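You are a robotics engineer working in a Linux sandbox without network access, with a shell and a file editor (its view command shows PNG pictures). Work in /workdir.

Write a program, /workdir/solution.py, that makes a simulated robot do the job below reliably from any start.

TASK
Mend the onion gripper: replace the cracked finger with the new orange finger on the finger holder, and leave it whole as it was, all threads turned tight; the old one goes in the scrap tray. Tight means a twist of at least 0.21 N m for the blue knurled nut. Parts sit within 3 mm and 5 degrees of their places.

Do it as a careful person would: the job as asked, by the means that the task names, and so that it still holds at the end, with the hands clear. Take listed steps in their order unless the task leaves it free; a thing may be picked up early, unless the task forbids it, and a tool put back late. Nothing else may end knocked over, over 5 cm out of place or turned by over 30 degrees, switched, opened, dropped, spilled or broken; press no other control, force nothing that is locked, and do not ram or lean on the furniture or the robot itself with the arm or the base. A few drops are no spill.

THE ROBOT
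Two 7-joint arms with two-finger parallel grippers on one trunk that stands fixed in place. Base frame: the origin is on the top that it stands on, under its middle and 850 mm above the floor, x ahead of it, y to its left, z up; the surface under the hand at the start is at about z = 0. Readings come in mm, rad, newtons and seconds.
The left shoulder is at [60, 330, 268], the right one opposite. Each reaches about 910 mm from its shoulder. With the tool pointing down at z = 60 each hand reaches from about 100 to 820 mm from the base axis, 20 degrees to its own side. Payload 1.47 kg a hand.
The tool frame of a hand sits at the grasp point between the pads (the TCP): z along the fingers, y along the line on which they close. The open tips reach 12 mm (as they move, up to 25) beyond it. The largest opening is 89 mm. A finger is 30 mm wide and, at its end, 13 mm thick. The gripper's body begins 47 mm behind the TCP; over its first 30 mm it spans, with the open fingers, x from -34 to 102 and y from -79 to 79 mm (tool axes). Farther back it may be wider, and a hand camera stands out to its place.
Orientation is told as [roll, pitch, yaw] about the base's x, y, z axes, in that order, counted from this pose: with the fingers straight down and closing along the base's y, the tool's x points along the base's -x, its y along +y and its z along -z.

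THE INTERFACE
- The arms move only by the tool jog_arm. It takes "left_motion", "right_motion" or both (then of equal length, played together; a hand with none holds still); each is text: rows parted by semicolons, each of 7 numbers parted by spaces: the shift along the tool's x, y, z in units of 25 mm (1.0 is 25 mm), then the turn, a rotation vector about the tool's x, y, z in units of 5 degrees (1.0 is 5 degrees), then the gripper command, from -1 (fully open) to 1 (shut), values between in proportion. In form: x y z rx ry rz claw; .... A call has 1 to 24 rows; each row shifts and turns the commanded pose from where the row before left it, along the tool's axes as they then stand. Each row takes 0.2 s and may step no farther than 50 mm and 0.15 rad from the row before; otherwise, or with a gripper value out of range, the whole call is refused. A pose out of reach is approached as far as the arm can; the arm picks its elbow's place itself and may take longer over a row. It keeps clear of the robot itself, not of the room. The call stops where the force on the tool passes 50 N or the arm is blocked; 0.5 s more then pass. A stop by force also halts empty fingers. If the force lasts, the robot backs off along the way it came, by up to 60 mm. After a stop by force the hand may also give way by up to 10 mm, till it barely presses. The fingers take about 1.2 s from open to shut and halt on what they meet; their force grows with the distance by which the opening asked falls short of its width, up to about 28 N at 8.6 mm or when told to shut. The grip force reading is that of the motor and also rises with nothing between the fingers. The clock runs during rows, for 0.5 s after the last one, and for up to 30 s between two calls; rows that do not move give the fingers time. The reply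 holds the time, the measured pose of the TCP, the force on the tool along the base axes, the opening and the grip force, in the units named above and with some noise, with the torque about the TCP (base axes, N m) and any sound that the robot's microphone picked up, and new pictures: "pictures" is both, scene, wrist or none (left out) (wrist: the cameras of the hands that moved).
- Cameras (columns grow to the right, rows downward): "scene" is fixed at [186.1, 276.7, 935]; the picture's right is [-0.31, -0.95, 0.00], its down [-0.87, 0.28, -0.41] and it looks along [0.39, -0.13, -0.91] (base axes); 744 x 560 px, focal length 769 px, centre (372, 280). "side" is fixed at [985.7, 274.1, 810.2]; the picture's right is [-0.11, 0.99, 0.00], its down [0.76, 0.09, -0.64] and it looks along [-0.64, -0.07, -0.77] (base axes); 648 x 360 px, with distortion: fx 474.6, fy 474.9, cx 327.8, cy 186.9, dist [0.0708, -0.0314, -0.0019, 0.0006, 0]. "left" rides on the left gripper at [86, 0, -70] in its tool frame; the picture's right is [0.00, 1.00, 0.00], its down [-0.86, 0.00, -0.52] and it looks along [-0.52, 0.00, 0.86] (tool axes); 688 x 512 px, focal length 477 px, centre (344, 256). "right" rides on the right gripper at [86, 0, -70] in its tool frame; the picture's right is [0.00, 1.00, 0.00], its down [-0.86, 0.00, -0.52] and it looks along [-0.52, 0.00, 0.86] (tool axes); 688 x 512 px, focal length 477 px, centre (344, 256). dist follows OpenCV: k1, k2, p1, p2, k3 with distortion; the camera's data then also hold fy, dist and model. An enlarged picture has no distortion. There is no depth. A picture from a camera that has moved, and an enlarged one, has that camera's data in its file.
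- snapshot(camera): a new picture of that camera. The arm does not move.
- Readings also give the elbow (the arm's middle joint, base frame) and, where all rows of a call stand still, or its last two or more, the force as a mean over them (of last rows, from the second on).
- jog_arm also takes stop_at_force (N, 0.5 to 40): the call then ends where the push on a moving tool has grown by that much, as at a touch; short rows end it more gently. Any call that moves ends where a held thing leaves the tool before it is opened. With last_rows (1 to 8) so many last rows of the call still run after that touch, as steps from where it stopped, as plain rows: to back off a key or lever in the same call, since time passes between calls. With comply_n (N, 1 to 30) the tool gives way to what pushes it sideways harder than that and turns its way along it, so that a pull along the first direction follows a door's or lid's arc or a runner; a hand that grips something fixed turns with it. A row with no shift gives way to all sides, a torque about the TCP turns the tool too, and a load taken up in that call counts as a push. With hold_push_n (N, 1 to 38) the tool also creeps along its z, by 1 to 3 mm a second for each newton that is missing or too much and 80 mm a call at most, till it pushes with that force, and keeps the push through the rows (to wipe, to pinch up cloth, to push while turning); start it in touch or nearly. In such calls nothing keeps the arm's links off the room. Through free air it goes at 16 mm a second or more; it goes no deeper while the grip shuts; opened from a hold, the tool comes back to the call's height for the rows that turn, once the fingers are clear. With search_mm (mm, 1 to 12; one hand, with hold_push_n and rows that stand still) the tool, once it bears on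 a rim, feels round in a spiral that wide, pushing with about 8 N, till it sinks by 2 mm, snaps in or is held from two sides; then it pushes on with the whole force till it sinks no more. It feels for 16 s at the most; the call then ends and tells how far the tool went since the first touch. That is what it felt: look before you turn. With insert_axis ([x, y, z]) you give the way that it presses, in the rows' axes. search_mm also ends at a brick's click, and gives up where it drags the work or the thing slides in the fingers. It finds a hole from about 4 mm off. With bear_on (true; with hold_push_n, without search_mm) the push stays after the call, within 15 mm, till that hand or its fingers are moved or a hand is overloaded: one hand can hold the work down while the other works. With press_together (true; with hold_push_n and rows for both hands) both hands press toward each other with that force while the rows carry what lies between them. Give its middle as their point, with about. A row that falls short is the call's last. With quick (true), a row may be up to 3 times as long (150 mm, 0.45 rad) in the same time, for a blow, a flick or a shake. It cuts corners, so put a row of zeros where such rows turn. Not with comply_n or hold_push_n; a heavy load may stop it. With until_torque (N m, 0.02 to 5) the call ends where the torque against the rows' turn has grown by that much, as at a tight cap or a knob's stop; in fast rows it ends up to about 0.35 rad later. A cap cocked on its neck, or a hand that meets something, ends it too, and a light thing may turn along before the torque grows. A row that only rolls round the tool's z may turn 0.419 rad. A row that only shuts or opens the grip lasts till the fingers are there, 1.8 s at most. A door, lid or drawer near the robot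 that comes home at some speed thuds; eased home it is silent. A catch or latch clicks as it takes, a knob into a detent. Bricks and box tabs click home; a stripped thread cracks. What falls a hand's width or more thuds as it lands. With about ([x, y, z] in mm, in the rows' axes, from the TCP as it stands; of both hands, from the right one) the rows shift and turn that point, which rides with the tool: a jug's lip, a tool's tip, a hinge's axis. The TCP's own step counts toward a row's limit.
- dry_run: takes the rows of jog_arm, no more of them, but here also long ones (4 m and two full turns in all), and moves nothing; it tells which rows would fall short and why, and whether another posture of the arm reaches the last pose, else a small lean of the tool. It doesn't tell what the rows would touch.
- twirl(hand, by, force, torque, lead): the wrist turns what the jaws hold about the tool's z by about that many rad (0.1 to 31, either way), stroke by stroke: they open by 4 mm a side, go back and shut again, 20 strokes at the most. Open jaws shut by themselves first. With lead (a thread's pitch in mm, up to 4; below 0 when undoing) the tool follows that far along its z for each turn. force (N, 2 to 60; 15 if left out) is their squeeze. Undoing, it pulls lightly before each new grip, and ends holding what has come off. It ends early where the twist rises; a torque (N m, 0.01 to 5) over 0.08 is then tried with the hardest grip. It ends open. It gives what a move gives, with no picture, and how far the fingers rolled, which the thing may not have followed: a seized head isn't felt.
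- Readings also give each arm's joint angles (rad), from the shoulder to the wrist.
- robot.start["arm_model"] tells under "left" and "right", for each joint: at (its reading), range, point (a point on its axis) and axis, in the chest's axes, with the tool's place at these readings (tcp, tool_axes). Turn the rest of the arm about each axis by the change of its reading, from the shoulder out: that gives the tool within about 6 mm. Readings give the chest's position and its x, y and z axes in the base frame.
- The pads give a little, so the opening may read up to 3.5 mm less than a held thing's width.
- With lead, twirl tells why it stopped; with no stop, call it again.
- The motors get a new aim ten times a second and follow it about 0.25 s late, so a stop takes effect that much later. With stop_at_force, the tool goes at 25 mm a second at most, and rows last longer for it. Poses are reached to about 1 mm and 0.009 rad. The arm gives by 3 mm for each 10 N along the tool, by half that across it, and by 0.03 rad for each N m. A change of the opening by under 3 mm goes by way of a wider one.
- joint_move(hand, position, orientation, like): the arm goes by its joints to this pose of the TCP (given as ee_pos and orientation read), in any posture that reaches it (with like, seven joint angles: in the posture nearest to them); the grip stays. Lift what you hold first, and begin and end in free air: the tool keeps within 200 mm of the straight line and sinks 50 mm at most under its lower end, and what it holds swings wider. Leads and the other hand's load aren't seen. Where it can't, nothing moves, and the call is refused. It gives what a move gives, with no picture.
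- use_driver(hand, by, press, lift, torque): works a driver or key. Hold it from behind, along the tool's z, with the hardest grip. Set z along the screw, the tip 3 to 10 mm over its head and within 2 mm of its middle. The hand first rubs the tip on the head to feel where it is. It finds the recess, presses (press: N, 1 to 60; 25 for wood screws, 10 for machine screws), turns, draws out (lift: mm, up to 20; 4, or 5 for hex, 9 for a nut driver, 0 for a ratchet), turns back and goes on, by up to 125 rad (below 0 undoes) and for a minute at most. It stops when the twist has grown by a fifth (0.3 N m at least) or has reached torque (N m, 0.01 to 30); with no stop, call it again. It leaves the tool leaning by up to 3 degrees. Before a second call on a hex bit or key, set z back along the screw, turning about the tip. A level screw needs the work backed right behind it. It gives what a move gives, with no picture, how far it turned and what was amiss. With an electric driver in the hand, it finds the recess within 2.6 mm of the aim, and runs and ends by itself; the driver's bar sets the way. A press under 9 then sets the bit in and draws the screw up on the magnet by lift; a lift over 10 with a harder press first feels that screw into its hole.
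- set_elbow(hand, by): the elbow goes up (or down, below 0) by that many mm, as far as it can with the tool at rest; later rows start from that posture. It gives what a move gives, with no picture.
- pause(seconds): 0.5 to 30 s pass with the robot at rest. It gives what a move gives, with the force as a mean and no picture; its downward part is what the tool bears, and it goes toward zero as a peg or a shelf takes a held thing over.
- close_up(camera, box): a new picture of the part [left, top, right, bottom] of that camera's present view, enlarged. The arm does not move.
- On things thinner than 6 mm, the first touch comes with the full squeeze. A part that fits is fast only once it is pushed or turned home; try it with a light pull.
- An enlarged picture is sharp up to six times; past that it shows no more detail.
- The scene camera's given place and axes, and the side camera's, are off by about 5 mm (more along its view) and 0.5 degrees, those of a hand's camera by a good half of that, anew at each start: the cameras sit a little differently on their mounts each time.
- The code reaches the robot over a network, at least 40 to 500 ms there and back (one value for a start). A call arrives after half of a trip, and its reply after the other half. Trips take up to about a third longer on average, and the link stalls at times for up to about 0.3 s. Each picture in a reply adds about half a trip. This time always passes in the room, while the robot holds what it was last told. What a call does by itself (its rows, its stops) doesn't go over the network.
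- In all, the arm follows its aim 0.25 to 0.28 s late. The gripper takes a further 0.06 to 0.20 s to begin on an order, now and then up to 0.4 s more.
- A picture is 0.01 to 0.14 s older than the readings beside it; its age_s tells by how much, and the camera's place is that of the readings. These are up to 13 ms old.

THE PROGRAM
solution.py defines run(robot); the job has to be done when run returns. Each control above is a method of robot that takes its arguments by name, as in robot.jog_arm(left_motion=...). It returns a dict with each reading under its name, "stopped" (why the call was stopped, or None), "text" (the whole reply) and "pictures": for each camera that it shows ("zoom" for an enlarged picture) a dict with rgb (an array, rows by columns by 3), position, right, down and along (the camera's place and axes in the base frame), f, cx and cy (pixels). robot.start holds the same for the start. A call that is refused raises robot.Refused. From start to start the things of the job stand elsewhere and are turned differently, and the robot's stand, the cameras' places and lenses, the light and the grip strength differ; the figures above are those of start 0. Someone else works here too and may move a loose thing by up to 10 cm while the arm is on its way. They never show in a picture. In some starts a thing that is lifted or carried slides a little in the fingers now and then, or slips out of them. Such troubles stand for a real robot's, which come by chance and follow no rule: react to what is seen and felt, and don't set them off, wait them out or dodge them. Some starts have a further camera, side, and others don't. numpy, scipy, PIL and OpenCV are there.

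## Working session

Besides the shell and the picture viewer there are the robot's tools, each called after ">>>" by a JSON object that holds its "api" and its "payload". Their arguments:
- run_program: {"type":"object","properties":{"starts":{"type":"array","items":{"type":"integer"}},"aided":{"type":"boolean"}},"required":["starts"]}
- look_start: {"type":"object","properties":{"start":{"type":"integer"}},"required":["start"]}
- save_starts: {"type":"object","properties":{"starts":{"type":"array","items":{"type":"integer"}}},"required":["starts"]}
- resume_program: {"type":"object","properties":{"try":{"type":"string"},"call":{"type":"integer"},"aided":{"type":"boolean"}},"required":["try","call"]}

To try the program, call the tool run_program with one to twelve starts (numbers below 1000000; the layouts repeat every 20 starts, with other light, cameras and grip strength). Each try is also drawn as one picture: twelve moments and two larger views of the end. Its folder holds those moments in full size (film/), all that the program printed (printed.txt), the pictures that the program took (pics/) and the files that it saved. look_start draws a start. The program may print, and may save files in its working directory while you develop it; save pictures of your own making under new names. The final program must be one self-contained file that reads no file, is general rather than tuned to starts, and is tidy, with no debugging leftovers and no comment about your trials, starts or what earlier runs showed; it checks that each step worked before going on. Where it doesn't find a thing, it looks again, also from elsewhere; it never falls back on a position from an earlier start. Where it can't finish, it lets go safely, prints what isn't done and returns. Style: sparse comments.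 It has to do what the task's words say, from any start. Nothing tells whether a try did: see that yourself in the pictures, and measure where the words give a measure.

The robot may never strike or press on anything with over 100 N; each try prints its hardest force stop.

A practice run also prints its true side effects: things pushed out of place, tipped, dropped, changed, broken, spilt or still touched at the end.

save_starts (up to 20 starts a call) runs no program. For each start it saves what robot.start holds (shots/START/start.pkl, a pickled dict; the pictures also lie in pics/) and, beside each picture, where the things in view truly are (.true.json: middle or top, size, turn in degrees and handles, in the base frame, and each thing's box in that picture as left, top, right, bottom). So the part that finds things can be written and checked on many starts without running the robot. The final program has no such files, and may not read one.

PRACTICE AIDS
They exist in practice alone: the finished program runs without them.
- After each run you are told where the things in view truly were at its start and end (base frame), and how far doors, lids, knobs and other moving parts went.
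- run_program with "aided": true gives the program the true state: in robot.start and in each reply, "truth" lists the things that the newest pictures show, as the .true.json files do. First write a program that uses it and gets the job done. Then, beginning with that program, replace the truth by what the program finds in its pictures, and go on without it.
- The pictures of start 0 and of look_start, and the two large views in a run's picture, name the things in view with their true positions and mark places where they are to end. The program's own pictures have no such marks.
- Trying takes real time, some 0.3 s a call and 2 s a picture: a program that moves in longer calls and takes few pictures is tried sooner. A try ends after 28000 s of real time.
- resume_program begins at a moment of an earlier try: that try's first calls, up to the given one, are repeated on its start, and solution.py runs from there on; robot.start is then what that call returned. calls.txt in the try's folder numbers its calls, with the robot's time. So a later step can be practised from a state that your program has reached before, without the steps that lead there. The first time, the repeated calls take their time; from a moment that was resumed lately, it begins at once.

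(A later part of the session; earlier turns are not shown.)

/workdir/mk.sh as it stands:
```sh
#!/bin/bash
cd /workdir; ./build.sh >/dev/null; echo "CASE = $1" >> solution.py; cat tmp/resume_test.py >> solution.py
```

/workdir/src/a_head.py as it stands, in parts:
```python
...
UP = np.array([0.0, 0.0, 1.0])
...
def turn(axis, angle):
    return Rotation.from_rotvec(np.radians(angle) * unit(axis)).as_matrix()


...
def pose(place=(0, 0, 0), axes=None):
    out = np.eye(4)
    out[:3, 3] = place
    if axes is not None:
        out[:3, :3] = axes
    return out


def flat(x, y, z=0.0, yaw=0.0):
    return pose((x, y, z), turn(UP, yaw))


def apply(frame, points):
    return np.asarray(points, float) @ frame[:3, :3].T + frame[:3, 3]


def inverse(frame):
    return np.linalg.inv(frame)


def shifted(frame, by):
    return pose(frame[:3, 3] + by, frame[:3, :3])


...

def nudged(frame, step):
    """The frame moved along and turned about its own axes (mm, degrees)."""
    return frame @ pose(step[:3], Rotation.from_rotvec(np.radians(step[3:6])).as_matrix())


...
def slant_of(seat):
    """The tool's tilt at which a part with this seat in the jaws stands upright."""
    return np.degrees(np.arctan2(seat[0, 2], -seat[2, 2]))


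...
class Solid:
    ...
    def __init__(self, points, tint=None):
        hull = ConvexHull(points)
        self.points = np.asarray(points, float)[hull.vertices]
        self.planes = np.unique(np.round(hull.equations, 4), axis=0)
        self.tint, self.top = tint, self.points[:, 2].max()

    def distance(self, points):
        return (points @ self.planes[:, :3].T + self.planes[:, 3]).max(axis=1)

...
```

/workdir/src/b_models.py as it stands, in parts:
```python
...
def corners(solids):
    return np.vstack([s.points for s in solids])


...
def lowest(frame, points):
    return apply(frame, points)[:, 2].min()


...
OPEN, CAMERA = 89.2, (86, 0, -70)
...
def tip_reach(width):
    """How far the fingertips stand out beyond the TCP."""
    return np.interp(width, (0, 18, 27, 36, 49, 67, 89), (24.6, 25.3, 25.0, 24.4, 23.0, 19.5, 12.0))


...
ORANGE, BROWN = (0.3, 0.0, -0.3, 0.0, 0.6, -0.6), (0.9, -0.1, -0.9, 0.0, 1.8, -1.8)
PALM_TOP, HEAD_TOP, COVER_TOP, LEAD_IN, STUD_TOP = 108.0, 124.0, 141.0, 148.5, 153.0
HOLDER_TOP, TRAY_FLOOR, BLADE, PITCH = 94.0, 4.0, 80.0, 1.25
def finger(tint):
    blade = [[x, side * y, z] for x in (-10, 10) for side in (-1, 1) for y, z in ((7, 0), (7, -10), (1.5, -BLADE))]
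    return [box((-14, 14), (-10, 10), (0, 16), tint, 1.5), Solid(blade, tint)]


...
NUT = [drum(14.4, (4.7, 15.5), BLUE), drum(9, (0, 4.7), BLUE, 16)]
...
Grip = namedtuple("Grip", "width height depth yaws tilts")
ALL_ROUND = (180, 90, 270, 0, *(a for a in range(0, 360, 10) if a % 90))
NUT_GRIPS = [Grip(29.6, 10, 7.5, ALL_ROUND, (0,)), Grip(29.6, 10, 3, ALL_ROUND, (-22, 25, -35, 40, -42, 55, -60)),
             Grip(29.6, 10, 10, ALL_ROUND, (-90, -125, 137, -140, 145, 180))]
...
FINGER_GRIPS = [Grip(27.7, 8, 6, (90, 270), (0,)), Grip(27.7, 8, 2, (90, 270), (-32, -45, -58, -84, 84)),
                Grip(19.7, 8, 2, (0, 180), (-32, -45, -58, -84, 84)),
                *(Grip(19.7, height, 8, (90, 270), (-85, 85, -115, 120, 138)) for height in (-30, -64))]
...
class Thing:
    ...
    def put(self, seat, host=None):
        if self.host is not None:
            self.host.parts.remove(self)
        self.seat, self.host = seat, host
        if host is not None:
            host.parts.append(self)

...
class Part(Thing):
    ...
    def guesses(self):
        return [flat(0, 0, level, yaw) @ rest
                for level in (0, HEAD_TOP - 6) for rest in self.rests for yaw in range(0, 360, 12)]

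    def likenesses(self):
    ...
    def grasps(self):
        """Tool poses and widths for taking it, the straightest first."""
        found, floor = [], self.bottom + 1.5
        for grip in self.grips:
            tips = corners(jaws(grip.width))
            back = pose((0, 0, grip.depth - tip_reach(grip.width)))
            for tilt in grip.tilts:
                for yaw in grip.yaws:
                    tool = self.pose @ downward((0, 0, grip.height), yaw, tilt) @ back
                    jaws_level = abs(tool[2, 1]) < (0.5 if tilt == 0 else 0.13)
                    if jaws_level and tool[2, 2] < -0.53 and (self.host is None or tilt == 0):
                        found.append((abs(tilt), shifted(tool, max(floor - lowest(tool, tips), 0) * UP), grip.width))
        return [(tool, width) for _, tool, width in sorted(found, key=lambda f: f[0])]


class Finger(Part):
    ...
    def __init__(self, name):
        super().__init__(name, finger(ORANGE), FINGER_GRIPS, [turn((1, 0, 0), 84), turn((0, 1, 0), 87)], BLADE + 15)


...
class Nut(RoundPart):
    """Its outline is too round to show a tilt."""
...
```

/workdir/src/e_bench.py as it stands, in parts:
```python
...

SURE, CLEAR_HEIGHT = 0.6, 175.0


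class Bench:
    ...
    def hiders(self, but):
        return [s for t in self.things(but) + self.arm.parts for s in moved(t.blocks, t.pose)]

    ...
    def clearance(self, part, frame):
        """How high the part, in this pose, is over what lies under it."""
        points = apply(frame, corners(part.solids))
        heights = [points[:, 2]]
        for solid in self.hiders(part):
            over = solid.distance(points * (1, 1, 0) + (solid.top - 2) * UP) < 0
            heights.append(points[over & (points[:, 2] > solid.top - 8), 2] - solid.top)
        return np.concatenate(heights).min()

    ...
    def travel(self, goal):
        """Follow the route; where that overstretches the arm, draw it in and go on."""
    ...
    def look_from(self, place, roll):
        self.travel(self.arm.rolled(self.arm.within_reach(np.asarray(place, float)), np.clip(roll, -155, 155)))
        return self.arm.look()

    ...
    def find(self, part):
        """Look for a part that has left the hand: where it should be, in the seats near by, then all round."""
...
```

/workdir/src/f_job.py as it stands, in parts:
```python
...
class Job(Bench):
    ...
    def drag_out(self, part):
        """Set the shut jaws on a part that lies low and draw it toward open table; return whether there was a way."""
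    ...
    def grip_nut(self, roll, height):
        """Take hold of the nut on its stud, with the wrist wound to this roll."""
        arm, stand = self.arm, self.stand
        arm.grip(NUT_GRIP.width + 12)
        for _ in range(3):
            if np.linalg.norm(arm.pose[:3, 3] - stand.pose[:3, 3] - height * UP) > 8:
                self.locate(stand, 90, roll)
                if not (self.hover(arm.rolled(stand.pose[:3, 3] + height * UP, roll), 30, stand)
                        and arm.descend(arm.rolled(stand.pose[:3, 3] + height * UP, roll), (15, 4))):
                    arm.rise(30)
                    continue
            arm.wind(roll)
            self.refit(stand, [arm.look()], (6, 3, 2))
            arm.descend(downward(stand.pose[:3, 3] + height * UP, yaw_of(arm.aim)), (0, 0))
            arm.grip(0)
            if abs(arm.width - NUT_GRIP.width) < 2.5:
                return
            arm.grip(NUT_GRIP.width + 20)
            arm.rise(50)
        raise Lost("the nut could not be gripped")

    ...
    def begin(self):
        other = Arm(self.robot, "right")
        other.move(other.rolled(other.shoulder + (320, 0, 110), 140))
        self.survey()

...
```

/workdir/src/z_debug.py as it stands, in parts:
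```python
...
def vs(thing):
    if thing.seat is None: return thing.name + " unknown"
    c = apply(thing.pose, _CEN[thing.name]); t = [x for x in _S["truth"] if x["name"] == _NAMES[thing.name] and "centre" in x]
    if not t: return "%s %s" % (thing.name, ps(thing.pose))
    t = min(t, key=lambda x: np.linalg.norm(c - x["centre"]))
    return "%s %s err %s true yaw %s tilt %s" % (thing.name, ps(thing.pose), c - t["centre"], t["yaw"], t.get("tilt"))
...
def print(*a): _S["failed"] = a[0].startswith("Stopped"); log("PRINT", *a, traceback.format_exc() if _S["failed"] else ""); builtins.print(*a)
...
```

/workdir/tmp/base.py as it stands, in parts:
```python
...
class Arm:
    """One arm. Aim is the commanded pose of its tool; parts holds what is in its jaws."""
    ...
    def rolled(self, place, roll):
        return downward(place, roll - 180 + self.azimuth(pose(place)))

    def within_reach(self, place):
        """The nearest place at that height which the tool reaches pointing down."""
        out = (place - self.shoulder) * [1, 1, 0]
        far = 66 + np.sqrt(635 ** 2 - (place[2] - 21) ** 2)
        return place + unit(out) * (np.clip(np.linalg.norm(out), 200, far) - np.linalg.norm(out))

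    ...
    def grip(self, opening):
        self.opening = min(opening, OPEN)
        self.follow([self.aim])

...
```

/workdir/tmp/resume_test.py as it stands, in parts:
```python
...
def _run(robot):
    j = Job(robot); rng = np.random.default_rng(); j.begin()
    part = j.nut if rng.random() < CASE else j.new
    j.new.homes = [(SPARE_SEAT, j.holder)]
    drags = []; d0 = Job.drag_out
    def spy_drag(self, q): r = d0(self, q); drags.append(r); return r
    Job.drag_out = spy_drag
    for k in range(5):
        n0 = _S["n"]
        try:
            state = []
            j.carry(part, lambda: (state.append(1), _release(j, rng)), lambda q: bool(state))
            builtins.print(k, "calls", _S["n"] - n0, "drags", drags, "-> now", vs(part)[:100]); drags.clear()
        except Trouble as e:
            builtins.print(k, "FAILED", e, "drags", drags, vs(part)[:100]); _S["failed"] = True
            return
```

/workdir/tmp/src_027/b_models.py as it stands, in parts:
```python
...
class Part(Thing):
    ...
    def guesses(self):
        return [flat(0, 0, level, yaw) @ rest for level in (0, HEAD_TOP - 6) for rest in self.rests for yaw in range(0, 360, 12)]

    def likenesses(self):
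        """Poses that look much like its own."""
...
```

```bash
cd /workdir && python3 - <<'EOF'
def sub(path, old, new):
    s = open(path).read()
    assert s.count(old) == 1, (path, old, s.count(old))
    open(path, "w").write(s.replace(old, new))

sub("src/a_head.py", '''def nudged(frame, step):''', '''def raised(tool, by):
    """The tool that much higher. If it leans, it first slides along its x, which keeps the grip's depth."""
    slide = np.clip(by / tool[2, 0], -9, 9) if abs(tool[2, 0]) > 0.2 else 0.0
    return tool @ pose((slide, 0, (by - slide * tool[2, 0]) / tool[2, 2]))


def nudged(frame, step):''')
sub("src/b_models.py", '''shifted(tool, max(floor - lowest(tool, tips), 0) * UP), grip.width''', '''raised(tool, max(floor - lowest(tool, tips), 0)), grip.width''')
sub("src/b_models.py", '''Grip(29.6, 10, 3, ALL_ROUND''', '''Grip(29.6, 10, 5.5, ALL_ROUND''')
sub("src/b_models.py", '''        return [flat(0, 0, level, yaw) @ rest
                for level in (0, HEAD_TOP - 6) for rest in self.rests for yaw in range(0, 360, 12)]
''', '''        return [flat(0, 0, level, yaw) @ rest for level in (0, HEAD_TOP - 6) for rest in self.rests
                for yaw in range(0, 180 if abs(rest[2, 2]) > 0.9 else 360, 12)]
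''')
sub("src/b_models.py", '''        super().__init__(name, finger(ORANGE), FINGER_GRIPS, [turn((1, 0, 0), 84), turn((0, 1, 0), 87)], BLADE + 15)
''', '''        rests = [turn((1, 0, 0), 84), turn((0, 1, 0), 87), turn((1, 0, 0), 0), turn((1, 0, 0), 180)]
        super().__init__(name, finger(ORANGE), FINGER_GRIPS, rests, BLADE + 15)
''')
sub("src/e_bench.py", '''        """How high the part, in this pose, is over what lies under it."""
        points = apply(frame, corners(part.solids))
        heights = [points[:, 2]]
        for solid in self.hiders(part):
''', '''        """How high the part, in this pose, is over what lies under it; far below 0 if another part is there."""
        points, core = apply(frame, corners(part.solids)), apply(frame, [part.solids[0].points.mean(axis=0)])
        heights = [points[:, 2]]
        for solid in self.hiders(part):
            if solid.tint and solid.distance(core)[0] < 0:
                return -np.inf
''')
sub("src/e_bench.py", '''        self.travel(self.arm.rolled(self.arm.within_reach(np.asarray(place, float)), np.clip(roll, -155, 155)))
''', '''        place = self.arm.within_reach(np.maximum(place, (0, RIGHT_HAND_PARK[1] + 340, 0)))
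        self.travel(self.arm.rolled(place, np.clip(roll, -155, 155)))
''')
sub("src/e_bench.py", '''SURE, CLEAR_HEIGHT = 0.6, 175.0
''', '''SURE, CLEAR_HEIGHT = 0.6, 175.0
RIGHT_HAND_PARK = np.array([280.0, -520.0, 380.0])
''')
sub("src/f_job.py", '''other.rolled(other.shoulder + (320, 0, 110), 140)''', '''other.rolled(RIGHT_HAND_PARK, 140)''')
sub("tmp/resume_test.py", '''            builtins.print(k, "calls"''', '''            if part.bottom < 20:
                before = vs(part)[:100]; r = j.drag_out(part); j.find(part); builtins.print("  forced drag from", before)
            builtins.print(k, "calls"''')
sub("tmp/resume_test.py", "range(5)", "range(3)")
EOF
python3 - <<'EOF'
exec(open('/workdir/dev.py').read())
a=Arm(R,'right'); t=a.rolled(RIGHT_HAND_PARK,140); print(apply(t,CAMERA), t[:3,3])
n=Nut("nut", NUT, NUT_GRIPS, (0, 180, 90), 20)
for k,r in enumerate(n.rests):
    n.put(r); seen=set()
    for tool,w in n.grasps():
        seat=inverse(tool)@n.pose; m=apply(seat,(0,0,10)); key=round(slant_of(seat))
        if key in seen or abs(tool[2,1])>0.02: continue
        seen.add(key); print(k,key,'x %.1f depth %.1f'%(m[0],tip_reach(w)-m[2]))
f=Finger("f")
for k,r in enumerate(f.rests):
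    f.put(r)
    print(k,[(round(slant_of(inverse(t)@f.pose)),w) for t,w in f.grasps()])
EOF
./mk.sh 0.6
```

```text
[ 266.27 -435.1   450.  ] [ 280. -520.  380.]
0 0 x 0.0 depth 7.5
0 -22 x 7.7 depth 5.5
0 25 x -8.3 depth 5.5
0 -35 x 9.0 depth 5.3
0 40 x -9.0 depth 5.1
0 -42 x 9.0 depth 5.1
0 55 x -9.0 depth 5.0
1 -125 x -9.0 depth -2.8
1 137 x 9.0 depth -1.1
1 -140 x -9.0 depth -0.7
1 145 x 9.0 depth -0.2
1 180 x 0.0 depth 3.5
2 -35 x -4.0 depth 5.5
2 40 x 3.7 depth 5.5
2 -42 x -3.5 depth 5.5
2 55 x 1.6 depth 5.5
2 -60 x -0.1 depth 5.5
2 -90 x 0.0 depth 10.0
2 -125 x 8.0 depth 10.0
2 137 x -7.7 depth 10.0
2 -140 x 7.5 depth 10.0
2 145 x -7.1 depth 10.0
0 [(-32, 27.7), (-45, 27.7), (-58, 27.7), (-84, 27.7), (84, 27.7), (-85, 19.7), (85, 19.7), (-85, 19.7), (85, 19.7), (-115, 19.7), (-115, 19.7), (120, 19.7), (120, 19.7), (138, 19.7), (138, 19.7)]
1 [(-32, 19.7), (-45, 19.7), (-58, 19.7), (-84, 19.7), (84, 19.7)]
2 [(0, 27.7), (0, 27.7), (-32, 27.7), (-32, 27.7), (-32, 19.7), (-32, 19.7), (-45, 27.7), (-45, 27.7), (-45, 19.7), (-45, 19.7)]
3 [(138, 19.7), (138, 19.7), (138, 19.7), (138, 19.7)]
```

>>> {"api": "run_program", "payload": {"starts": [1,7,16,14,5,19,8], "aided": true}}

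```text
start 1: the program ran to its end; ended at 777 s after 341 calls; force stops 0; side effects: none; picture: runs/036_start1/film.png
truly, at the start (base frame, mm): onion gripper middle [456.0, 298.0, 77.0], turned 171.0 degrees; orange finger middle [454.0, 281.0, 76.0], turned 171.0 degrees; orange finger middle [493.0, 310.0, 76.0], turned -99.0 degrees; orange finger middle [425.0, 320.0, 76.0], turned -99.0 degrees; orange finger middle [475.0, 81.0, 62.0], turned 59.0 degrees; round cover middle [459.0, 315.0, 132.0], turned 172.0 degrees; blue knurled nut middle [459.0, 315.0, 149.0], turned 171.0 degrees; cracked finger middle [464.0, 348.0, 76.0], turned 171.0 degrees; grip scrap top [589.0, 128.0, 4.0], turned 89.0 degrees; finger holder middle [475.0, 81.0, 47.0], turned 59.0 degrees; scrap tray middle [589.0, 128.0, 13.0], turned 89.0 degrees; onion middle [216.0, 446.0, 36.0], turned 0.0 degrees; onion middle [208.0, 367.0, 31.0], turned 0.0 degrees; onion middle [200.0, -30.0, 31.0], turned 0.0 degrees; onion middle [74.0, 460.0, 33.0], turned 0.0 degrees
truly, at the end (base frame, mm): onion gripper middle [457.0, 298.0, 77.0], turned 171.0 degrees; orange finger middle [454.0, 281.0, 76.0], turned 171.0 degrees; orange finger middle [493.0, 310.0, 76.0], turned -99.0 degrees; orange finger middle [425.0, 320.0, 76.0], turned -99.0 degrees; orange finger middle [475.0, 81.0, 62.0], turned 59.0 degrees; round cover middle [459.0, 315.0, 133.0], turned 172.0 degrees; blue knurled nut middle [551.0, 346.0, 8.0], turned -94.0 degrees; cracked finger middle [464.0, 348.0, 76.0], turned 171.0 degrees; grip scrap top [589.0, 128.0, 4.0], turned 89.0 degrees; scrap tray middle [589.0, 128.0, 13.0], turned 89.0 degrees; finger holder middle [475.0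, 81.0, 47.0], turned 59.0 degrees; onion middle [190.0, -360.0, 36.0], turned 0.0 degrees; onion middle [129.0, -670.0, 36.0], turned 0.0 degrees; onion middle [208.0, 367.0, 31.0], turned 0.0 degrees; onion middle [216.0, 446.0, 36.0], turned 0.0 degrees
  forced drag from nut [518.3 172.3 15.5 y-135 l180.0] err [ 0.3 -0.7 -0.5] true yaw -118.0 tilt 180
0 calls 110 drags [True] -> now nut [477.8 172.2 15.5 y-135 l180.0] err [-0.2 -0.8 -0.5] true yaw -118.0 tilt 180
  forced drag from nut [514.3 201.2 0.0 y-30 l0.0] err [ 0.3 -0.8  0. ] true yaw -64.0 tilt 0
1 calls 137 drags [True] -> now nut [481.5 179.8 0.0 y-30 l0.0] err [ 0.5 -0.2  0. ] true yaw -64.0 tilt 0
  forced drag from nut [551.1 345.5 0.0 y-1 l0.0] err [ 0.1 -0.5  0. ] true yaw -94.0 tilt 0
2 calls 76 drags [True] -> now nut [551.7 345.0 0.0 y-1 l0.0] err [ 0.7 -1.   0. ] true yaw -94.0 tilt 0

start 7: the program ran to its end; ended at 1063 s after 449 calls; force stops 0; side effects: none; picture: runs/036_start7/film.png
truly, at the start (base frame, mm): onion gripper middle [514.0, 364.0, 77.0], turned 164.0 degrees; orange finger middle [510.0, 348.0, 76.0], turned 164.0 degrees; orange finger middle [552.0, 371.0, 76.0], turned -106.0 degrees; orange finger middle [486.0, 390.0, 76.0], turned -106.0 degrees; orange finger middle [511.0, 122.0, 62.0], turned 130.0 degrees; round cover middle [519.0, 381.0, 132.0], turned 164.0 degrees; blue knurled nut middle [519.0, 381.0, 149.0], turned 164.0 degrees; cracked finger middle [528.0, 413.0, 76.0], turned 164.0 degrees; grip scrap top [615.0, 29.0, 4.0], turned 97.0 degrees; onion middle [266.0, 496.0, 36.0], turned 0.0 degrees; onion middle [258.0, 417.0, 31.0], turned 0.0 degrees; onion middle [124.0, 510.0, 33.0], turned 0.0 degrees; onion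 middle [250.0, 20.0, 31.0], turned 0.0 degrees; finger holder middle [511.0, 122.0, 47.0], turned 130.0 degrees
truly, at the end (base frame, mm): onion gripper middle [514.0, 364.0, 77.0], turned 164.0 degrees; orange finger middle [509.0, 348.0, 76.0], turned 164.0 degrees; orange finger middle [552.0, 371.0, 76.0], turned -106.0 degrees; orange finger middle [486.0, 390.0, 76.0], turned -106.0 degrees; orange finger middle [511.0, 122.0, 62.0], turned 130.0 degrees; round cover middle [518.0, 381.0, 133.0], turned 164.0 degrees; blue knurled nut middle [552.0, 270.0, 11.0], turned 100.0 degrees; cracked finger middle [528.0, 413.0, 76.0], turned 164.0 degrees; grip scrap top [615.0, 29.0, 4.0], turned 97.0 degrees; finger holder middle [511.0, 122.0, 47.0], turned 130.0 degrees; scrap tray middle [615.0, 29.0, 13.0], turned 97.0 degrees; onion middle [179.0, -620.0, 36.0], turned 0.0 degrees; onion middle [240.0, -310.0, 36.0], turned 0.0 degrees; onion middle [40.0, -470.0, 36.0], turned 0.0 degrees; onion middle [250.0, 20.0, 31.0], turned 0.0 degrees
  forced drag from nut [532.7 270.8 14.4 y-18 l90.0] err [-0.8 -0.8 -0.6] true yaw -17.0 tilt 90
0 calls 103 drags [True] -> now nut [517.7 245.2 15.5 y-18 l180.0] err [-0.3 -0.8 -0.5] true yaw -22.0 tilt 180
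  forced drag from nut [557.0 279.7 14.4 y8 l90.0] err [0.1 2.8 3.4] true yaw -175.0 tilt 29
1 calls 165 drags [True] -> now nut [558.1 267.5 3.5 y6 l0.0] err [-0.9 -1.5  0.5] true yaw -179.0 tilt 27
Looking again: the nut slipped out of the jaws.
2 FAILED the nut was not found drags [True] nut [561.6 226.7 0.0 y-60 l0.0] err [  9.6 -43.3  -3. ] true yaw 100.0 tilt 28

start 16: the program ran to its end; ended at 608 s after 222 calls; force stops 0; side effects: none; picture: runs/036_start16/film.png
truly, at the start (base frame, mm): onion gripper middle [497.0, 342.0, 77.0], turned 179.0 degrees; orange finger middle [497.0, 325.0, 76.0], turned 179.0 degrees; orange finger middle [531.0, 359.0, 76.0], turned -90.0 degrees; orange finger middle [463.0, 359.0, 76.0], turned -91.0 degrees; orange finger middle [525.0, 116.0, 62.0], turned 121.0 degrees; round cover middle [497.0, 359.0, 132.0], turned 179.0 degrees; blue knurled nut middle [497.0, 359.0, 149.0], turned 179.0 degrees; cracked finger middle [497.0, 393.0, 76.0], turned 179.0 degrees; grip scrap top [643.0, 70.0, 4.0], turned 89.0 degrees; onion middle [266.0, 496.0, 36.0], turned 0.0 degrees; onion middle [258.0, 417.0, 31.0], turned 0.0 degrees; onion middle [250.0, 20.0, 31.0], turned 0.0 degrees; finger holder middle [525.0, 116.0, 47.0], turned 121.0 degrees; onion middle [124.0, 510.0, 33.0], turned 0.0 degrees
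truly, at the end (base frame, mm): onion gripper middle [497.0, 342.0, 77.0], turned 179.0 degrees; orange finger middle [497.0, 325.0, 76.0], turned 179.0 degrees; orange finger middle [531.0, 359.0, 76.0], turned -90.0 degrees; orange finger middle [463.0, 359.0, 76.0], turned -91.0 degrees; orange finger middle [603.0, 242.0, 7.0], turned -64.0 degrees; round cover middle [497.0, 359.0, 132.0], turned 179.0 degrees; blue knurled nut middle [497.0, 359.0, 149.0], turned 179.0 degrees; cracked finger middle [497.0, 393.0, 76.0], turned 179.0 degrees; grip scrap top [643.0, 70.0, 4.0], turned 89.0 degrees; finger holder middle [525.0, 116.0, 47.0], turned 121.0 degrees; scrap tray middle [643.0, 70.0, 13.0], turned 89.0 degrees; onion middle [179.0, -620.0, 36.0], turned 0.0 degrees; onion middle [240.0, -310.0, 36.0], turned 0.0 degrees; onion middle [40.0, -470.0, 36.0], turned 0.0 degrees; onion middle [250.0, 20.0, 31.0], turned 0.0 degrees; onion middle [258.0, 417.0, 31.0], turned 0.0 degrees
  forced drag from new finger [518.0 244.2 10.0 y-124 l85.1] err [-0.6  0.3  0.2] true yaw 56.0 tilt 84
0 calls 45 drags [True] -> now new finger [492.6 210.8 10.8 y-122 l84.5] err [-0.1  0.3  0.7] true yaw 59.0 tilt 84
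  forced drag from new finger [517.0 223.8 10.1 y-98 l83.9] err [-0.5  0.4 -0.2] true yaw 82.0 tilt 84
1 calls 102 drags [True, True] -> now new finger [504.4 206.1 10.4 y-86 l84.8] err [0.2 0.2 0.5] true yaw 94.0 tilt 84
  forced drag from new finger [651.8 299.7 12.8 y119 l84.1] err [-1.4  0.9  2.6] true yaw -64.0 tilt 84
2 calls 57 drags [True] -> now new finger [631.1 257.7 8.1 y119 l83.5] err [-0.2  1.3 -2.5] true yaw -64.0 tilt 84

start 14: the program ran to its end; ended at 886 s after 422 calls; force stops 0; side effects: none; picture: runs/036_start14/film.png
truly, at the start (base frame, mm): onion gripper middle [229.0, 509.0, 77.0], turned -164.0 degrees; orange finger middle [234.0, 493.0, 76.0], turned -164.0 degrees; orange finger middle [257.0, 535.0, 76.0], turned -74.0 degrees; orange finger middle [192.0, 516.0, 76.0], turned -74.0 degrees; orange finger middle [285.0, 275.0, 62.0], turned 114.0 degrees; round cover middle [224.0, 526.0, 132.0], turned -165.0 degrees; blue knurled nut middle [225.0, 526.0, 149.0], turned -164.0 degrees; cracked finger middle [215.0, 558.0, 76.0], turned -164.0 degrees; grip scrap top [383.0, 272.0, 4.0], turned 86.0 degrees; onion middle [16.0, 646.0, 36.0], turned 0.0 degrees; onion middle [8.0, 567.0, 31.0], turned 0.0 degrees; onion middle [-126.0, 660.0, 33.0], turned 0.0 degrees; onion middle [15.0, 1024.0, 37.0], turned 0.0 degrees; finger holder middle [285.0, 275.0, 47.0], turned 114.0 degrees; scrap tray middle [383.0, 272.0, 13.0], turned 86.0 degrees
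truly, at the end (base frame, mm): onion gripper middle [229.0, 509.0, 77.0], turned -164.0 degrees; orange finger middle [234.0, 493.0, 76.0], turned -164.0 degrees; orange finger middle [257.0, 536.0, 76.0], turned -74.0 degrees; orange finger middle [192.0, 517.0, 76.0], turned -74.0 degrees; orange finger middle [285.0, 275.0, 62.0], turned 114.0 degrees; round cover middle [224.0, 526.0, 133.0], turned -165.0 degrees; blue knurled nut middle [318.0, 428.0, 8.0], turned 88.0 degrees; cracked finger middle [215.0, 559.0, 76.0], turned -164.0 degrees; grip scrap top [383.0, 272.0, 4.0], turned 86.0 degrees; finger holder middle [285.0, 275.0, 47.0], turned 114.0 degrees; scrap tray middle [383.0, 272.0, 13.0], turned 86.0 degrees; onion middle [8.0, 567.0, 31.0], turned 0.0 degrees; onion middle [16.0, 646.0, 36.0], turned 0.0 degrees
  forced drag from nut [330.4 517.5 15.5 y82 l180.0] err [ 0.4 -0.5 -0.5] true yaw 57.0 tilt 180
0 calls 117 drags [True] -> now nut [333.1 518.1 15.5 y83 l180.0] err [ 0.1  0.1 -0.5] true yaw 57.0 tilt 180
Looking again: the nut slipped out of the jaws.
Looking again: the nut slipped out of the jaws.
  forced drag from nut [313.0 440.3 14.4 y-121 l90.0] err [ 0.1  0.4 -0.6] true yaw -120.0 tilt 90
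1 calls 122 drags [True] -> now nut [311.0 436.3 14.4 y-118 l90.0] err [-0.  -0.  -0.6] true yaw -120.0 tilt 90
Looking again: the nut slipped out of the jaws.
  forced drag from nut [317.8 429.1 15.5 y-83 l180.0] err [-0.2  0.1 -0.5] true yaw 88.0 tilt 180
2 calls 165 drags [True, True, True, True] -> now nut [317.9 428.1 15.5 y-83 l180.0] err [-0.1  0.1 -0.5] true yaw 88.0 tilt 180

start 5: the program ran to its end; ended at 736 s after 294 calls; force stops 0; side effects: none; picture: runs/036_start5/film.png
truly, at the start (base frame, mm): onion gripper middle [573.0, 380.0, 77.0], turned 177.0 degrees; orange finger middle [572.0, 363.0, 76.0], turned 177.0 degrees; orange finger middle [608.0, 395.0, 76.0], turned -93.0 degrees; orange finger middle [540.0, 399.0, 76.0], turned -93.0 degrees; orange finger middle [518.0, 140.0, 62.0], turned 69.0 degrees; round cover middle [574.0, 397.0, 132.0], turned 177.0 degrees; blue knurled nut middle [574.0, 397.0, 149.0], turned 177.0 degrees; cracked finger middle [576.0, 431.0, 76.0], turned 177.0 degrees; grip scrap top [640.0, 142.0, 4.0], turned 84.0 degrees; onion middle [266.0, 496.0, 36.0], turned 0.0 degrees; onion middle [258.0, 417.0, 31.0], turned 0.0 degrees; onion middle [250.0, 20.0, 31.0], turned 0.0 degrees; finger holder middle [518.0, 140.0, 47.0], turned 69.0 degrees
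truly, at the end (base frame, mm): onion gripper middle [573.0, 380.0, 77.0], turned 177.0 degrees; orange finger middle [572.0, 363.0, 76.0], turned 177.0 degrees; orange finger middle [608.0, 395.0, 76.0], turned -93.0 degrees; orange finger middle [540.0, 399.0, 76.0], turned -93.0 degrees; orange finger middle [398.0, 234.0, 12.0], turned 21.0 degrees; round cover middle [574.0, 397.0, 132.0], turned 177.0 degrees; blue knurled nut middle [574.0, 397.0, 149.0], turned 177.0 degrees; cracked finger middle [576.0, 431.0, 76.0], turned 177.0 degrees; grip scrap top [639.0, 142.0, 4.0], turned 85.0 degrees; onion middle [250.0, 20.0, 31.0], turned 0.0 degrees; finger holder middle [518.0, 140.0, 47.0], turned 69.0 degrees; onion middle [179.0, -620.0, 36.0], turned 0.0 degrees; onion middle [240.0, -310.0, 36.0], turned 0.0 degrees; onion middle [40.0, -470.0, 36.0], turned 0.0 degrees; onion middle [258.0, 417.0, 31.0], turned 0.0 degrees; scrap tray middle [639.0, 142.0, 13.0], turned 85.0 degrees
  forced drag from new finger [511.0 303.9 80.0 y29 l0.2] err [0. 1. 0.] true yaw 30.0 tilt 0
0 calls 53 drags [True] -> now new finger [484.3 215.9 10.2 y-26 l84.1] err [-0.5 -0.6 -0.1] true yaw 154.0 tilt 84
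Looking again: the new finger slipped out of the jaws.
  forced drag from new finger [693.1 251.7 10.5 y103 l84.2] err [0.1 0.5 0.3] true yaw 103.0 tilt 84
1 calls 74 drags [True] -> now new finger [644.9 258.2 11.3 y104 l83.7] err [-0.  -0.2  0.8] true yaw 104.0 tilt 84
Looking again: the new finger slipped out of the jaws.
2 FAILED the new finger did not get to its place drags [True, True, True, True, True, True, True] new finger [426.9 248.9 16.8 y120 l92.8] err [-0.6  2.6  6.4] true yaw 21.0 tilt 87

start 19: the program ran to its end; ended at 245 s after 120 calls; force stops 0; side effects: none; picture: runs/036_start19/film.png
truly, at the start (base frame, mm): onion gripper middle [422.0, 357.0, 77.0], turned -169.0 degrees; orange finger middle [425.0, 341.0, 76.0], turned -169.0 degrees; orange finger middle [452.0, 381.0, 76.0], turned -79.0 degrees; orange finger middle [385.0, 368.0, 76.0], turned -79.0 degrees; orange finger middle [449.0, 221.0, 62.0], turned 104.0 degrees; round cover middle [418.0, 375.0, 132.0], turned -170.0 degrees; blue knurled nut middle [418.0, 375.0, 149.0], turned -169.0 degrees; cracked finger middle [412.0, 408.0, 76.0], turned -169.0 degrees; grip scrap top [561.0, 5.0, 4.0], turned 119.0 degrees; finger holder middle [449.0, 221.0, 47.0], turned 104.0 degrees; onion middle [200.0, 20.0, 31.0], turned 0.0 degrees; scrap tray middle [561.0, 5.0, 13.0], turned 119.0 degrees; onion middle [216.0, 496.0, 36.0], turned 0.0 degrees; onion middle [208.0, 417.0, 31.0], turned 0.0 degrees
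truly, at the end (base frame, mm): onion gripper middle [422.0, 358.0, 77.0], turned -169.0 degrees; orange finger middle [425.0, 341.0, 76.0], turned -169.0 degrees; orange finger middle [452.0, 381.0, 76.0], turned -79.0 degrees; orange finger middle [385.0, 368.0, 76.0], turned -79.0 degrees; orange finger middle [449.0, 221.0, 62.0], turned 104.0 degrees; round cover middle [418.0, 375.0, 133.0], turned -169.0 degrees; blue knurled nut middle [457.0, 280.0, 8.0], turned 178.0 degrees; cracked finger middle [411.0, 408.0, 76.0], turned -169.0 degrees; grip scrap top [561.0, 5.0, 4.0], turned 119.0 degrees; finger holder middle [449.0, 221.0, 47.0], turned 104.0 degrees; onion middle [129.0, -620.0, 36.0], turned 0.0 degrees; onion middle [200.0, 20.0, 31.0], turned 0.0 degrees; scrap tray middle [561.0, 5.0, 13.0], turned 119.0 degrees; onion middle [190.0, -310.0, 36.0], turned 0.0 degrees
  forced drag from nut [456.2 279.8 0.0 y-125 l0.0] err [-0.8 -0.2 -0. ] true yaw 178.0 tilt 0
0 calls 94 drags [False] -> now nut [455.7 279.8 0.0 y-125 l0.0] err [-1.3 -0.2 -0. ] true yaw 178.0 tilt 0
1 FAILED there is no room to take the nut drags [False] nut [455.7 279.8 0.0 y-125 l0.0] err [-1.3 -0.2 -0. ] true yaw 178.0 tilt 0

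start 8: the program ran to its end; ended at 779 s after 271 calls; force stops 0; side effects: none; picture: runs/036_start8/film.png
truly, at the start (base frame, mm): onion gripper middle [557.0, 364.0, 77.0], turned 162.0 degrees; orange finger middle [552.0, 348.0, 76.0], turned 162.0 degrees; orange finger middle [595.0, 370.0, 76.0], turned -108.0 degrees; orange finger middle [531.0, 392.0, 76.0], turned -108.0 degrees; orange finger middle [575.0, 233.0, 62.0], turned 92.0 degrees; round cover middle [563.0, 381.0, 132.0], turned 162.0 degrees; blue knurled nut middle [563.0, 381.0, 149.0], turned 162.0 degrees; cracked finger middle [574.0, 413.0, 76.0], turned 162.0 degrees; grip scrap top [599.0, 104.0, 4.0], turned 64.0 degrees; onion middle [258.0, 417.0, 31.0], turned 0.0 degrees; onion middle [250.0, 20.0, 31.0], turned 0.0 degrees; onion middle [266.0, 496.0, 36.0], turned 0.0 degrees; onion middle [124.0, 510.0, 33.0], turned 0.0 degrees
truly, at the end (base frame, mm): onion gripper middle [557.0, 364.0, 77.0], turned 162.0 degrees; orange finger middle [552.0, 348.0, 76.0], turned 162.0 degrees; orange finger middle [595.0, 370.0, 76.0], turned -108.0 degrees; orange finger middle [470.0, 197.0, 7.0], turned -35.0 degrees; round cover middle [563.0, 381.0, 132.0], turned 162.0 degrees; blue knurled nut middle [563.0, 381.0, 149.0], turned 162.0 degrees; grip scrap top [599.0, 104.0, 4.0], turned 64.0 degrees; finger holder middle [575.0, 233.0, 47.0], turned 92.0 degrees; scrap tray middle [599.0, 104.0, 13.0], turned 64.0 degrees; onion middle [250.0, 20.0, 31.0], turned 0.0 degrees; onion middle [179.0, -620.0, 36.0], turned 0.0 degrees; onion middle [258.0, 417.0, 31.0], turned 0.0 degrees; onion middle [240.0, -310.0, 36.0], turned 0.0 degrees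; onion middle [40.0, -470.0, 36.0], turned 0.0 degrees; onion middle [266.0, 496.0, 36.0], turned 0.0 degrees
  forced drag from new finger [455.0 226.2 10.9 y-60 l84.9] err [0.6 0.1 1. ] true yaw 120.0 tilt 84
0 calls 43 drags [True] -> now new finger [470.7 189.2 11.4 y-55 l84.4] err [0.  0.1 1.2] true yaw 124.0 tilt 84
Looking again: the new finger slipped out of the jaws.
Looking again: the new finger slipped out of the jaws.
  forced drag from new finger [316.4 172.1 10.1 y-109 l84.4] err [-0.5 -0.1 -0.1] true yaw -108.0 tilt 84
1 calls 90 drags [True, True] -> now new finger [316.4 173.1 8.1 y-110 l84.7] err [-0.5  0.5 -1.9] true yaw -108.0 tilt 84
  forced drag from new finger [466.6 200.6 11.3 y-33 l84.4] err [0.4 0.  1.2] true yaw -34.0 tilt 84
2 calls 120 drags [True, True] -> now new finger [452.7 170.1 12.0 y-33 l84.3] err [ 0.5 -0.6  1.8] true yaw -35.0 tilt 84
```

```bash
cd /workdir; ls; cat build.sh mk.sh lg.sh; wc -l src/*; cat src/z_debug.py
```

```text
build.sh
dev.py
lg.sh
lib0.py
mk.sh
mont.py
pics
runs
shots
solution.py
src
start0
t1.py
t10.py
t11.py
t12.py
t12b.py
t13.py
t14.py
t15.py
t2.py
t3.py
t4.py
t5.py
t6.py
t7.py
t8.py
t9.py
tmp
tools_truth.py
#!/bin/bash
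cd /workdir
if [ "$1" = final ]; then cat src/[a-y]_*.py > solution.py; else cat src/[a-z]_*.py > solution.py; fi
python3 -c "import ast;ast.parse(open('solution.py').read())" && wc -l solution.py
#!/bin/bash
cd /workdir; ./build.sh >/dev/null; echo "CASE = $1" >> solution.py; cat tmp/resume_test.py >> solution.py
#!/bin/bash
# lg.sh run from to [all]
sed -e 's/\["stopped in row \([0-9]*\) (left hand): the force on the tool changed by as much as was asked.*/TOUCH\1/' -e "s/{'stop_at_force': \([0-9.]*\)}/f\1/" -e 's/  */ /g' -e 's/\. jog_a l/./' /workdir/runs/$1/log.txt | awk -v a=$2 -v b=$3 '{n=substr($2,2)+0} n>=a&&n<=b' | cut -c1-${4:-190}
  162 src/a_head.py
  218 src/b_models.py
  202 src/c_vision.py
  164 src/d_arm.py
  226 src/e_bench.py
  412 src/f_job.py
  111 src/z_debug.py
 1495 total


# ================================================================ development only
import builtins, pickle, time, traceback
_log = open("log.txt", "w")
np.set_printoptions(precision=1, suppress=True, linewidth=220)
_S = {"job": None, "truth": [], "t": 0, "n": 0, "shots": [], "depth": 0}
def log(*a): builtins.print("%6.1f #%d" % (_S["t"], _S["n"]), " " * _S["depth"], *a, file=_log, flush=True)
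def ps(p): return "none" if p is None else "[%.1f %.1f %.1f y%.0f l%.1f]" % (*p[:3, 3], heading(p[:, 0]), lean(p))
_NAMES = {"onion gripper": "onion gripper", "finger holder": "finger holder", "scrap tray": "scrap tray", "nut": "blue knurled nut", "cover": "round cover", "cracked finger": "cracked finger", "new finger": "orange finger"}
_CEN = {"onion gripper": (-17.5, 0, 76.5), "finger holder": (0, 0, 47), "scrap tray": (0, 0, 13), "nut": (0, 0, 8), "cover": (0, 0, 8.5), "cracked finger": (0, 0, -32), "new finger": (0, 0, -32)}
def vs(thing):
    if thing.seat is None: return thing.name + " unknown"
    c = apply(thing.pose, _CEN[thing.name]); t = [x for x in _S["truth"] if x["name"] == _NAMES[thing.name] and "centre" in x]
    if not t: return "%s %s" % (thing.name, ps(thing.pose))
    t = min(t, key=lambda x: np.linalg.norm(c - x["centre"]))
    return "%s %s err %s true yaw %s tilt %s" % (thing.name, ps(thing.pose), c - t["centre"], t["yaw"], t.get("tilt"))
DROP = 0.0
TWIST = False
_rng = np.random.default_rng()
def _maybe_drop(r, name, kw):
    j = _S["job"]
    if name == "jog_arm" and j and j.arm.parts and "left_motion" in kw and _S.get("fuse") is not None and "hold_push_n" not in kw:
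        rows = [x.split() for x in kw["left_motion"].split(";")]
        for k, row in enumerate(rows):
            _S["fuse"] -= np.linalg.norm(np.array(row[:3], float)) * 25
            if _S["fuse"] < 0 and k + 3 < len(rows):
                _S["fuse"] = None; rows = rows[:k + 3]
                for x in rows[k:]: x[6] = "%.3f" % max(-1, 1 - 2 * (j.arm.held_width + 10) / OPEN)
                r.jog_arm(**{**kw, "left_motion": "; ".join(" ".join(x) for x in rows)}); _S["n"] += 1
                out = r.jog_arm(left_motion="0 0 0 0 0 0 1"); log("FORCED DROP of", j.held.name)
                return {**out, "stopped": "the held thing left the tool"}
    return getattr(r, name)(**kw)
_carry = Job.carry
def _carry_with_fuse(self, part, *a):
    _S["fuse"] = _rng.uniform(15, 230) if _rng.random() < DROP else None
    return _carry(self, part, *a)
Job.carry = _carry_with_fuse
class Spy:
    def __init__(s, r): s.r, s.start, s.Refused, s.seen = r, r.start, r.Refused, r.start
    def __getattr__(s, name):
        def call(**kw):
            out = _maybe_drop(s.r, name, kw); _S["n"] += 1; _S["t"] = out.get("t", _S["t"])
            if "left_ee_pos" in out: s.seen = out
            if out.get("pictures") and _S["job"]:
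                _S["truth"] = out.get("truth") or []
                j = _S["job"]
                for cam, p in out["pictures"].items():
                    if cam in ("left", "right"):
                        p = dict(p); p["rgb"] = cv2.imencode(".png", np.asarray(p["rgb"], np.uint8))[1]
                        _S["shots"].append(dict(n=_S["n"], cam=cam, pic=p, truth=_S["truth"], pos=s.seen[cam + "_ee_pos"], ori=s.seen[cam + "_orientation"], width=s.seen[cam + "_width"], mount=j.arm.mount.copy(), held=[(q.name, q.seat) for q in j.arm.parts]))
            if name == "dry_run":
                if "fall short" in out["text"]: log("dry:", out["text"][:150])
            elif name != "snapshot":
                extra = [l.replace("the commanded pose", "cp")[:120] for l in out["text"].split("\n") if not l.startswith(("left_", "right_", "t:", "chest", "left joints", "right joints"))]
                h = "right" if "right_motion" in kw and "left_motion" not in kw else "left"
                opts = {k: v for k, v in kw.items() if "motion" not in k}
                log("  .", name[:5], h[0], opts or "", out[h + "_ee_pos"], np.round(np.degrees(out[h + "_orientation"]), 1), "F", out[h + "_force"], "Tz", out[h + "_ft_torque"][2], "w", out[h + "_width"], "j6", round(out[h + "_joint angles"][5], 1), "j7", out[h + "_joint angles"][6], "el", round(out[h + "_elbow"][2]), extra or "")
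            return out
        return call
def _wrap(name, after=None):
    f = getattr(Job, name)
    def g(self, *a, **k):
        if not after: log(">", name, *[x.name for x in a if isinstance(x, Thing)])
        _S["depth"] += not after
        if after: _S["share"] = 0
        try: r = f(self, *a, **k)
        finally: _S["depth"] -= not after
        if after: log(name, "share %.2f" % _S.get("share", 0), after(self, r, *a))
        return r
    setattr(Job, name, g)
_fit = fit
def fit(*a, **k):
    r = _fit(*a, **k); _S["share"] = max(_S.get("share", 0), r[1]); return r
for _n in dir(Job):
    if _n in "drag_out search locate calibrate survey pick set_aside fit_in unscrew screw_on tighten scrap find_cracked carry find line_up give_up".split(): _wrap(_n)
_wrap("refit", lambda s, r, t, *a: "%s %s" % (r, vs(t)))
_wrap("measure", lambda s, r, t, *a: "%s %s" % (r, vs(t)))
_wrap("spot", lambda s, r, t, *a: "%s %s" % (r, vs(t)))
_wrap("check_hold", lambda s, r, *a: "held %s %s" % (ps(pose((0, 0, 0), TOOL_DOWN) @ s.arm.parts[0].seat), vs(s.arm.parts[0])))
_wrap("calibrate", lambda s, r, *a: "%s mount %s" % (vs(s.stand), s.arm.mount))
_init = Job.__init__
def _job_init(self, robot): _init(self, robot); _S["job"] = self
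Job.__init__ = _job_init
_run = run
def print(*a): _S["failed"] = a[0].startswith("Stopped"); log("PRINT", *a, traceback.format_exc() if _S["failed"] else ""); builtins.print(*a)
def run(robot):
    try: _run(Spy(robot))
    except Exception: _S["failed"] = True; log(traceback.format_exc()); builtins.print(traceback.format_exc()[-600:])
    j = _S["job"]
    if _S.get("failed"):
        try:
            for p in list(j.arm.parts): p.put(None)
            j.arm.grip(89); here = j.arm.pose[:3, 3]
            for roll in (85, -95):
                j.look_from(np.r_[here[:2], 350] + 90 * j.arm.rolled(here, roll)[:3, 0], roll)
                log("TRUTH", [(x["name"], x["centre"], x["yaw"], x.get("tilt")) for x in _S["truth"] if "centre" in x and x["name"] != "onion"])
            j.robot.snapshot(camera="scene")
        except Exception: log(traceback.format_exc())
    elif TWIST:
        try:
            j.grip_nut(0, COVER_TOP + NUT_GRIP_HEIGHT)
            for way in (1, -1):
                for k in range(16):
                    j.arm.follow([j.arm.aim @ flat(0, 0, 0, 0.4 * way)] * 3); tz = j.arm.reading("ft_torque")[2]
                    if k % 2 or abs(tz) > 0.26: j.arm.look()
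                    log("TWIST", way, tz, round(yaw_of(j.arm.pose), 2), [x["yaw"] for x in _S["truth"] if x["name"] in ("blue knurled nut", "onion gripper")])
                    if way > 0 and abs(tz) > 0.26: break
            j.arm.grip(45); j.arm.rise(30)
        except Exception: log(traceback.format_exc())
    pickle.dump(_S["shots"], open("shots.pkl", "wb"))
```

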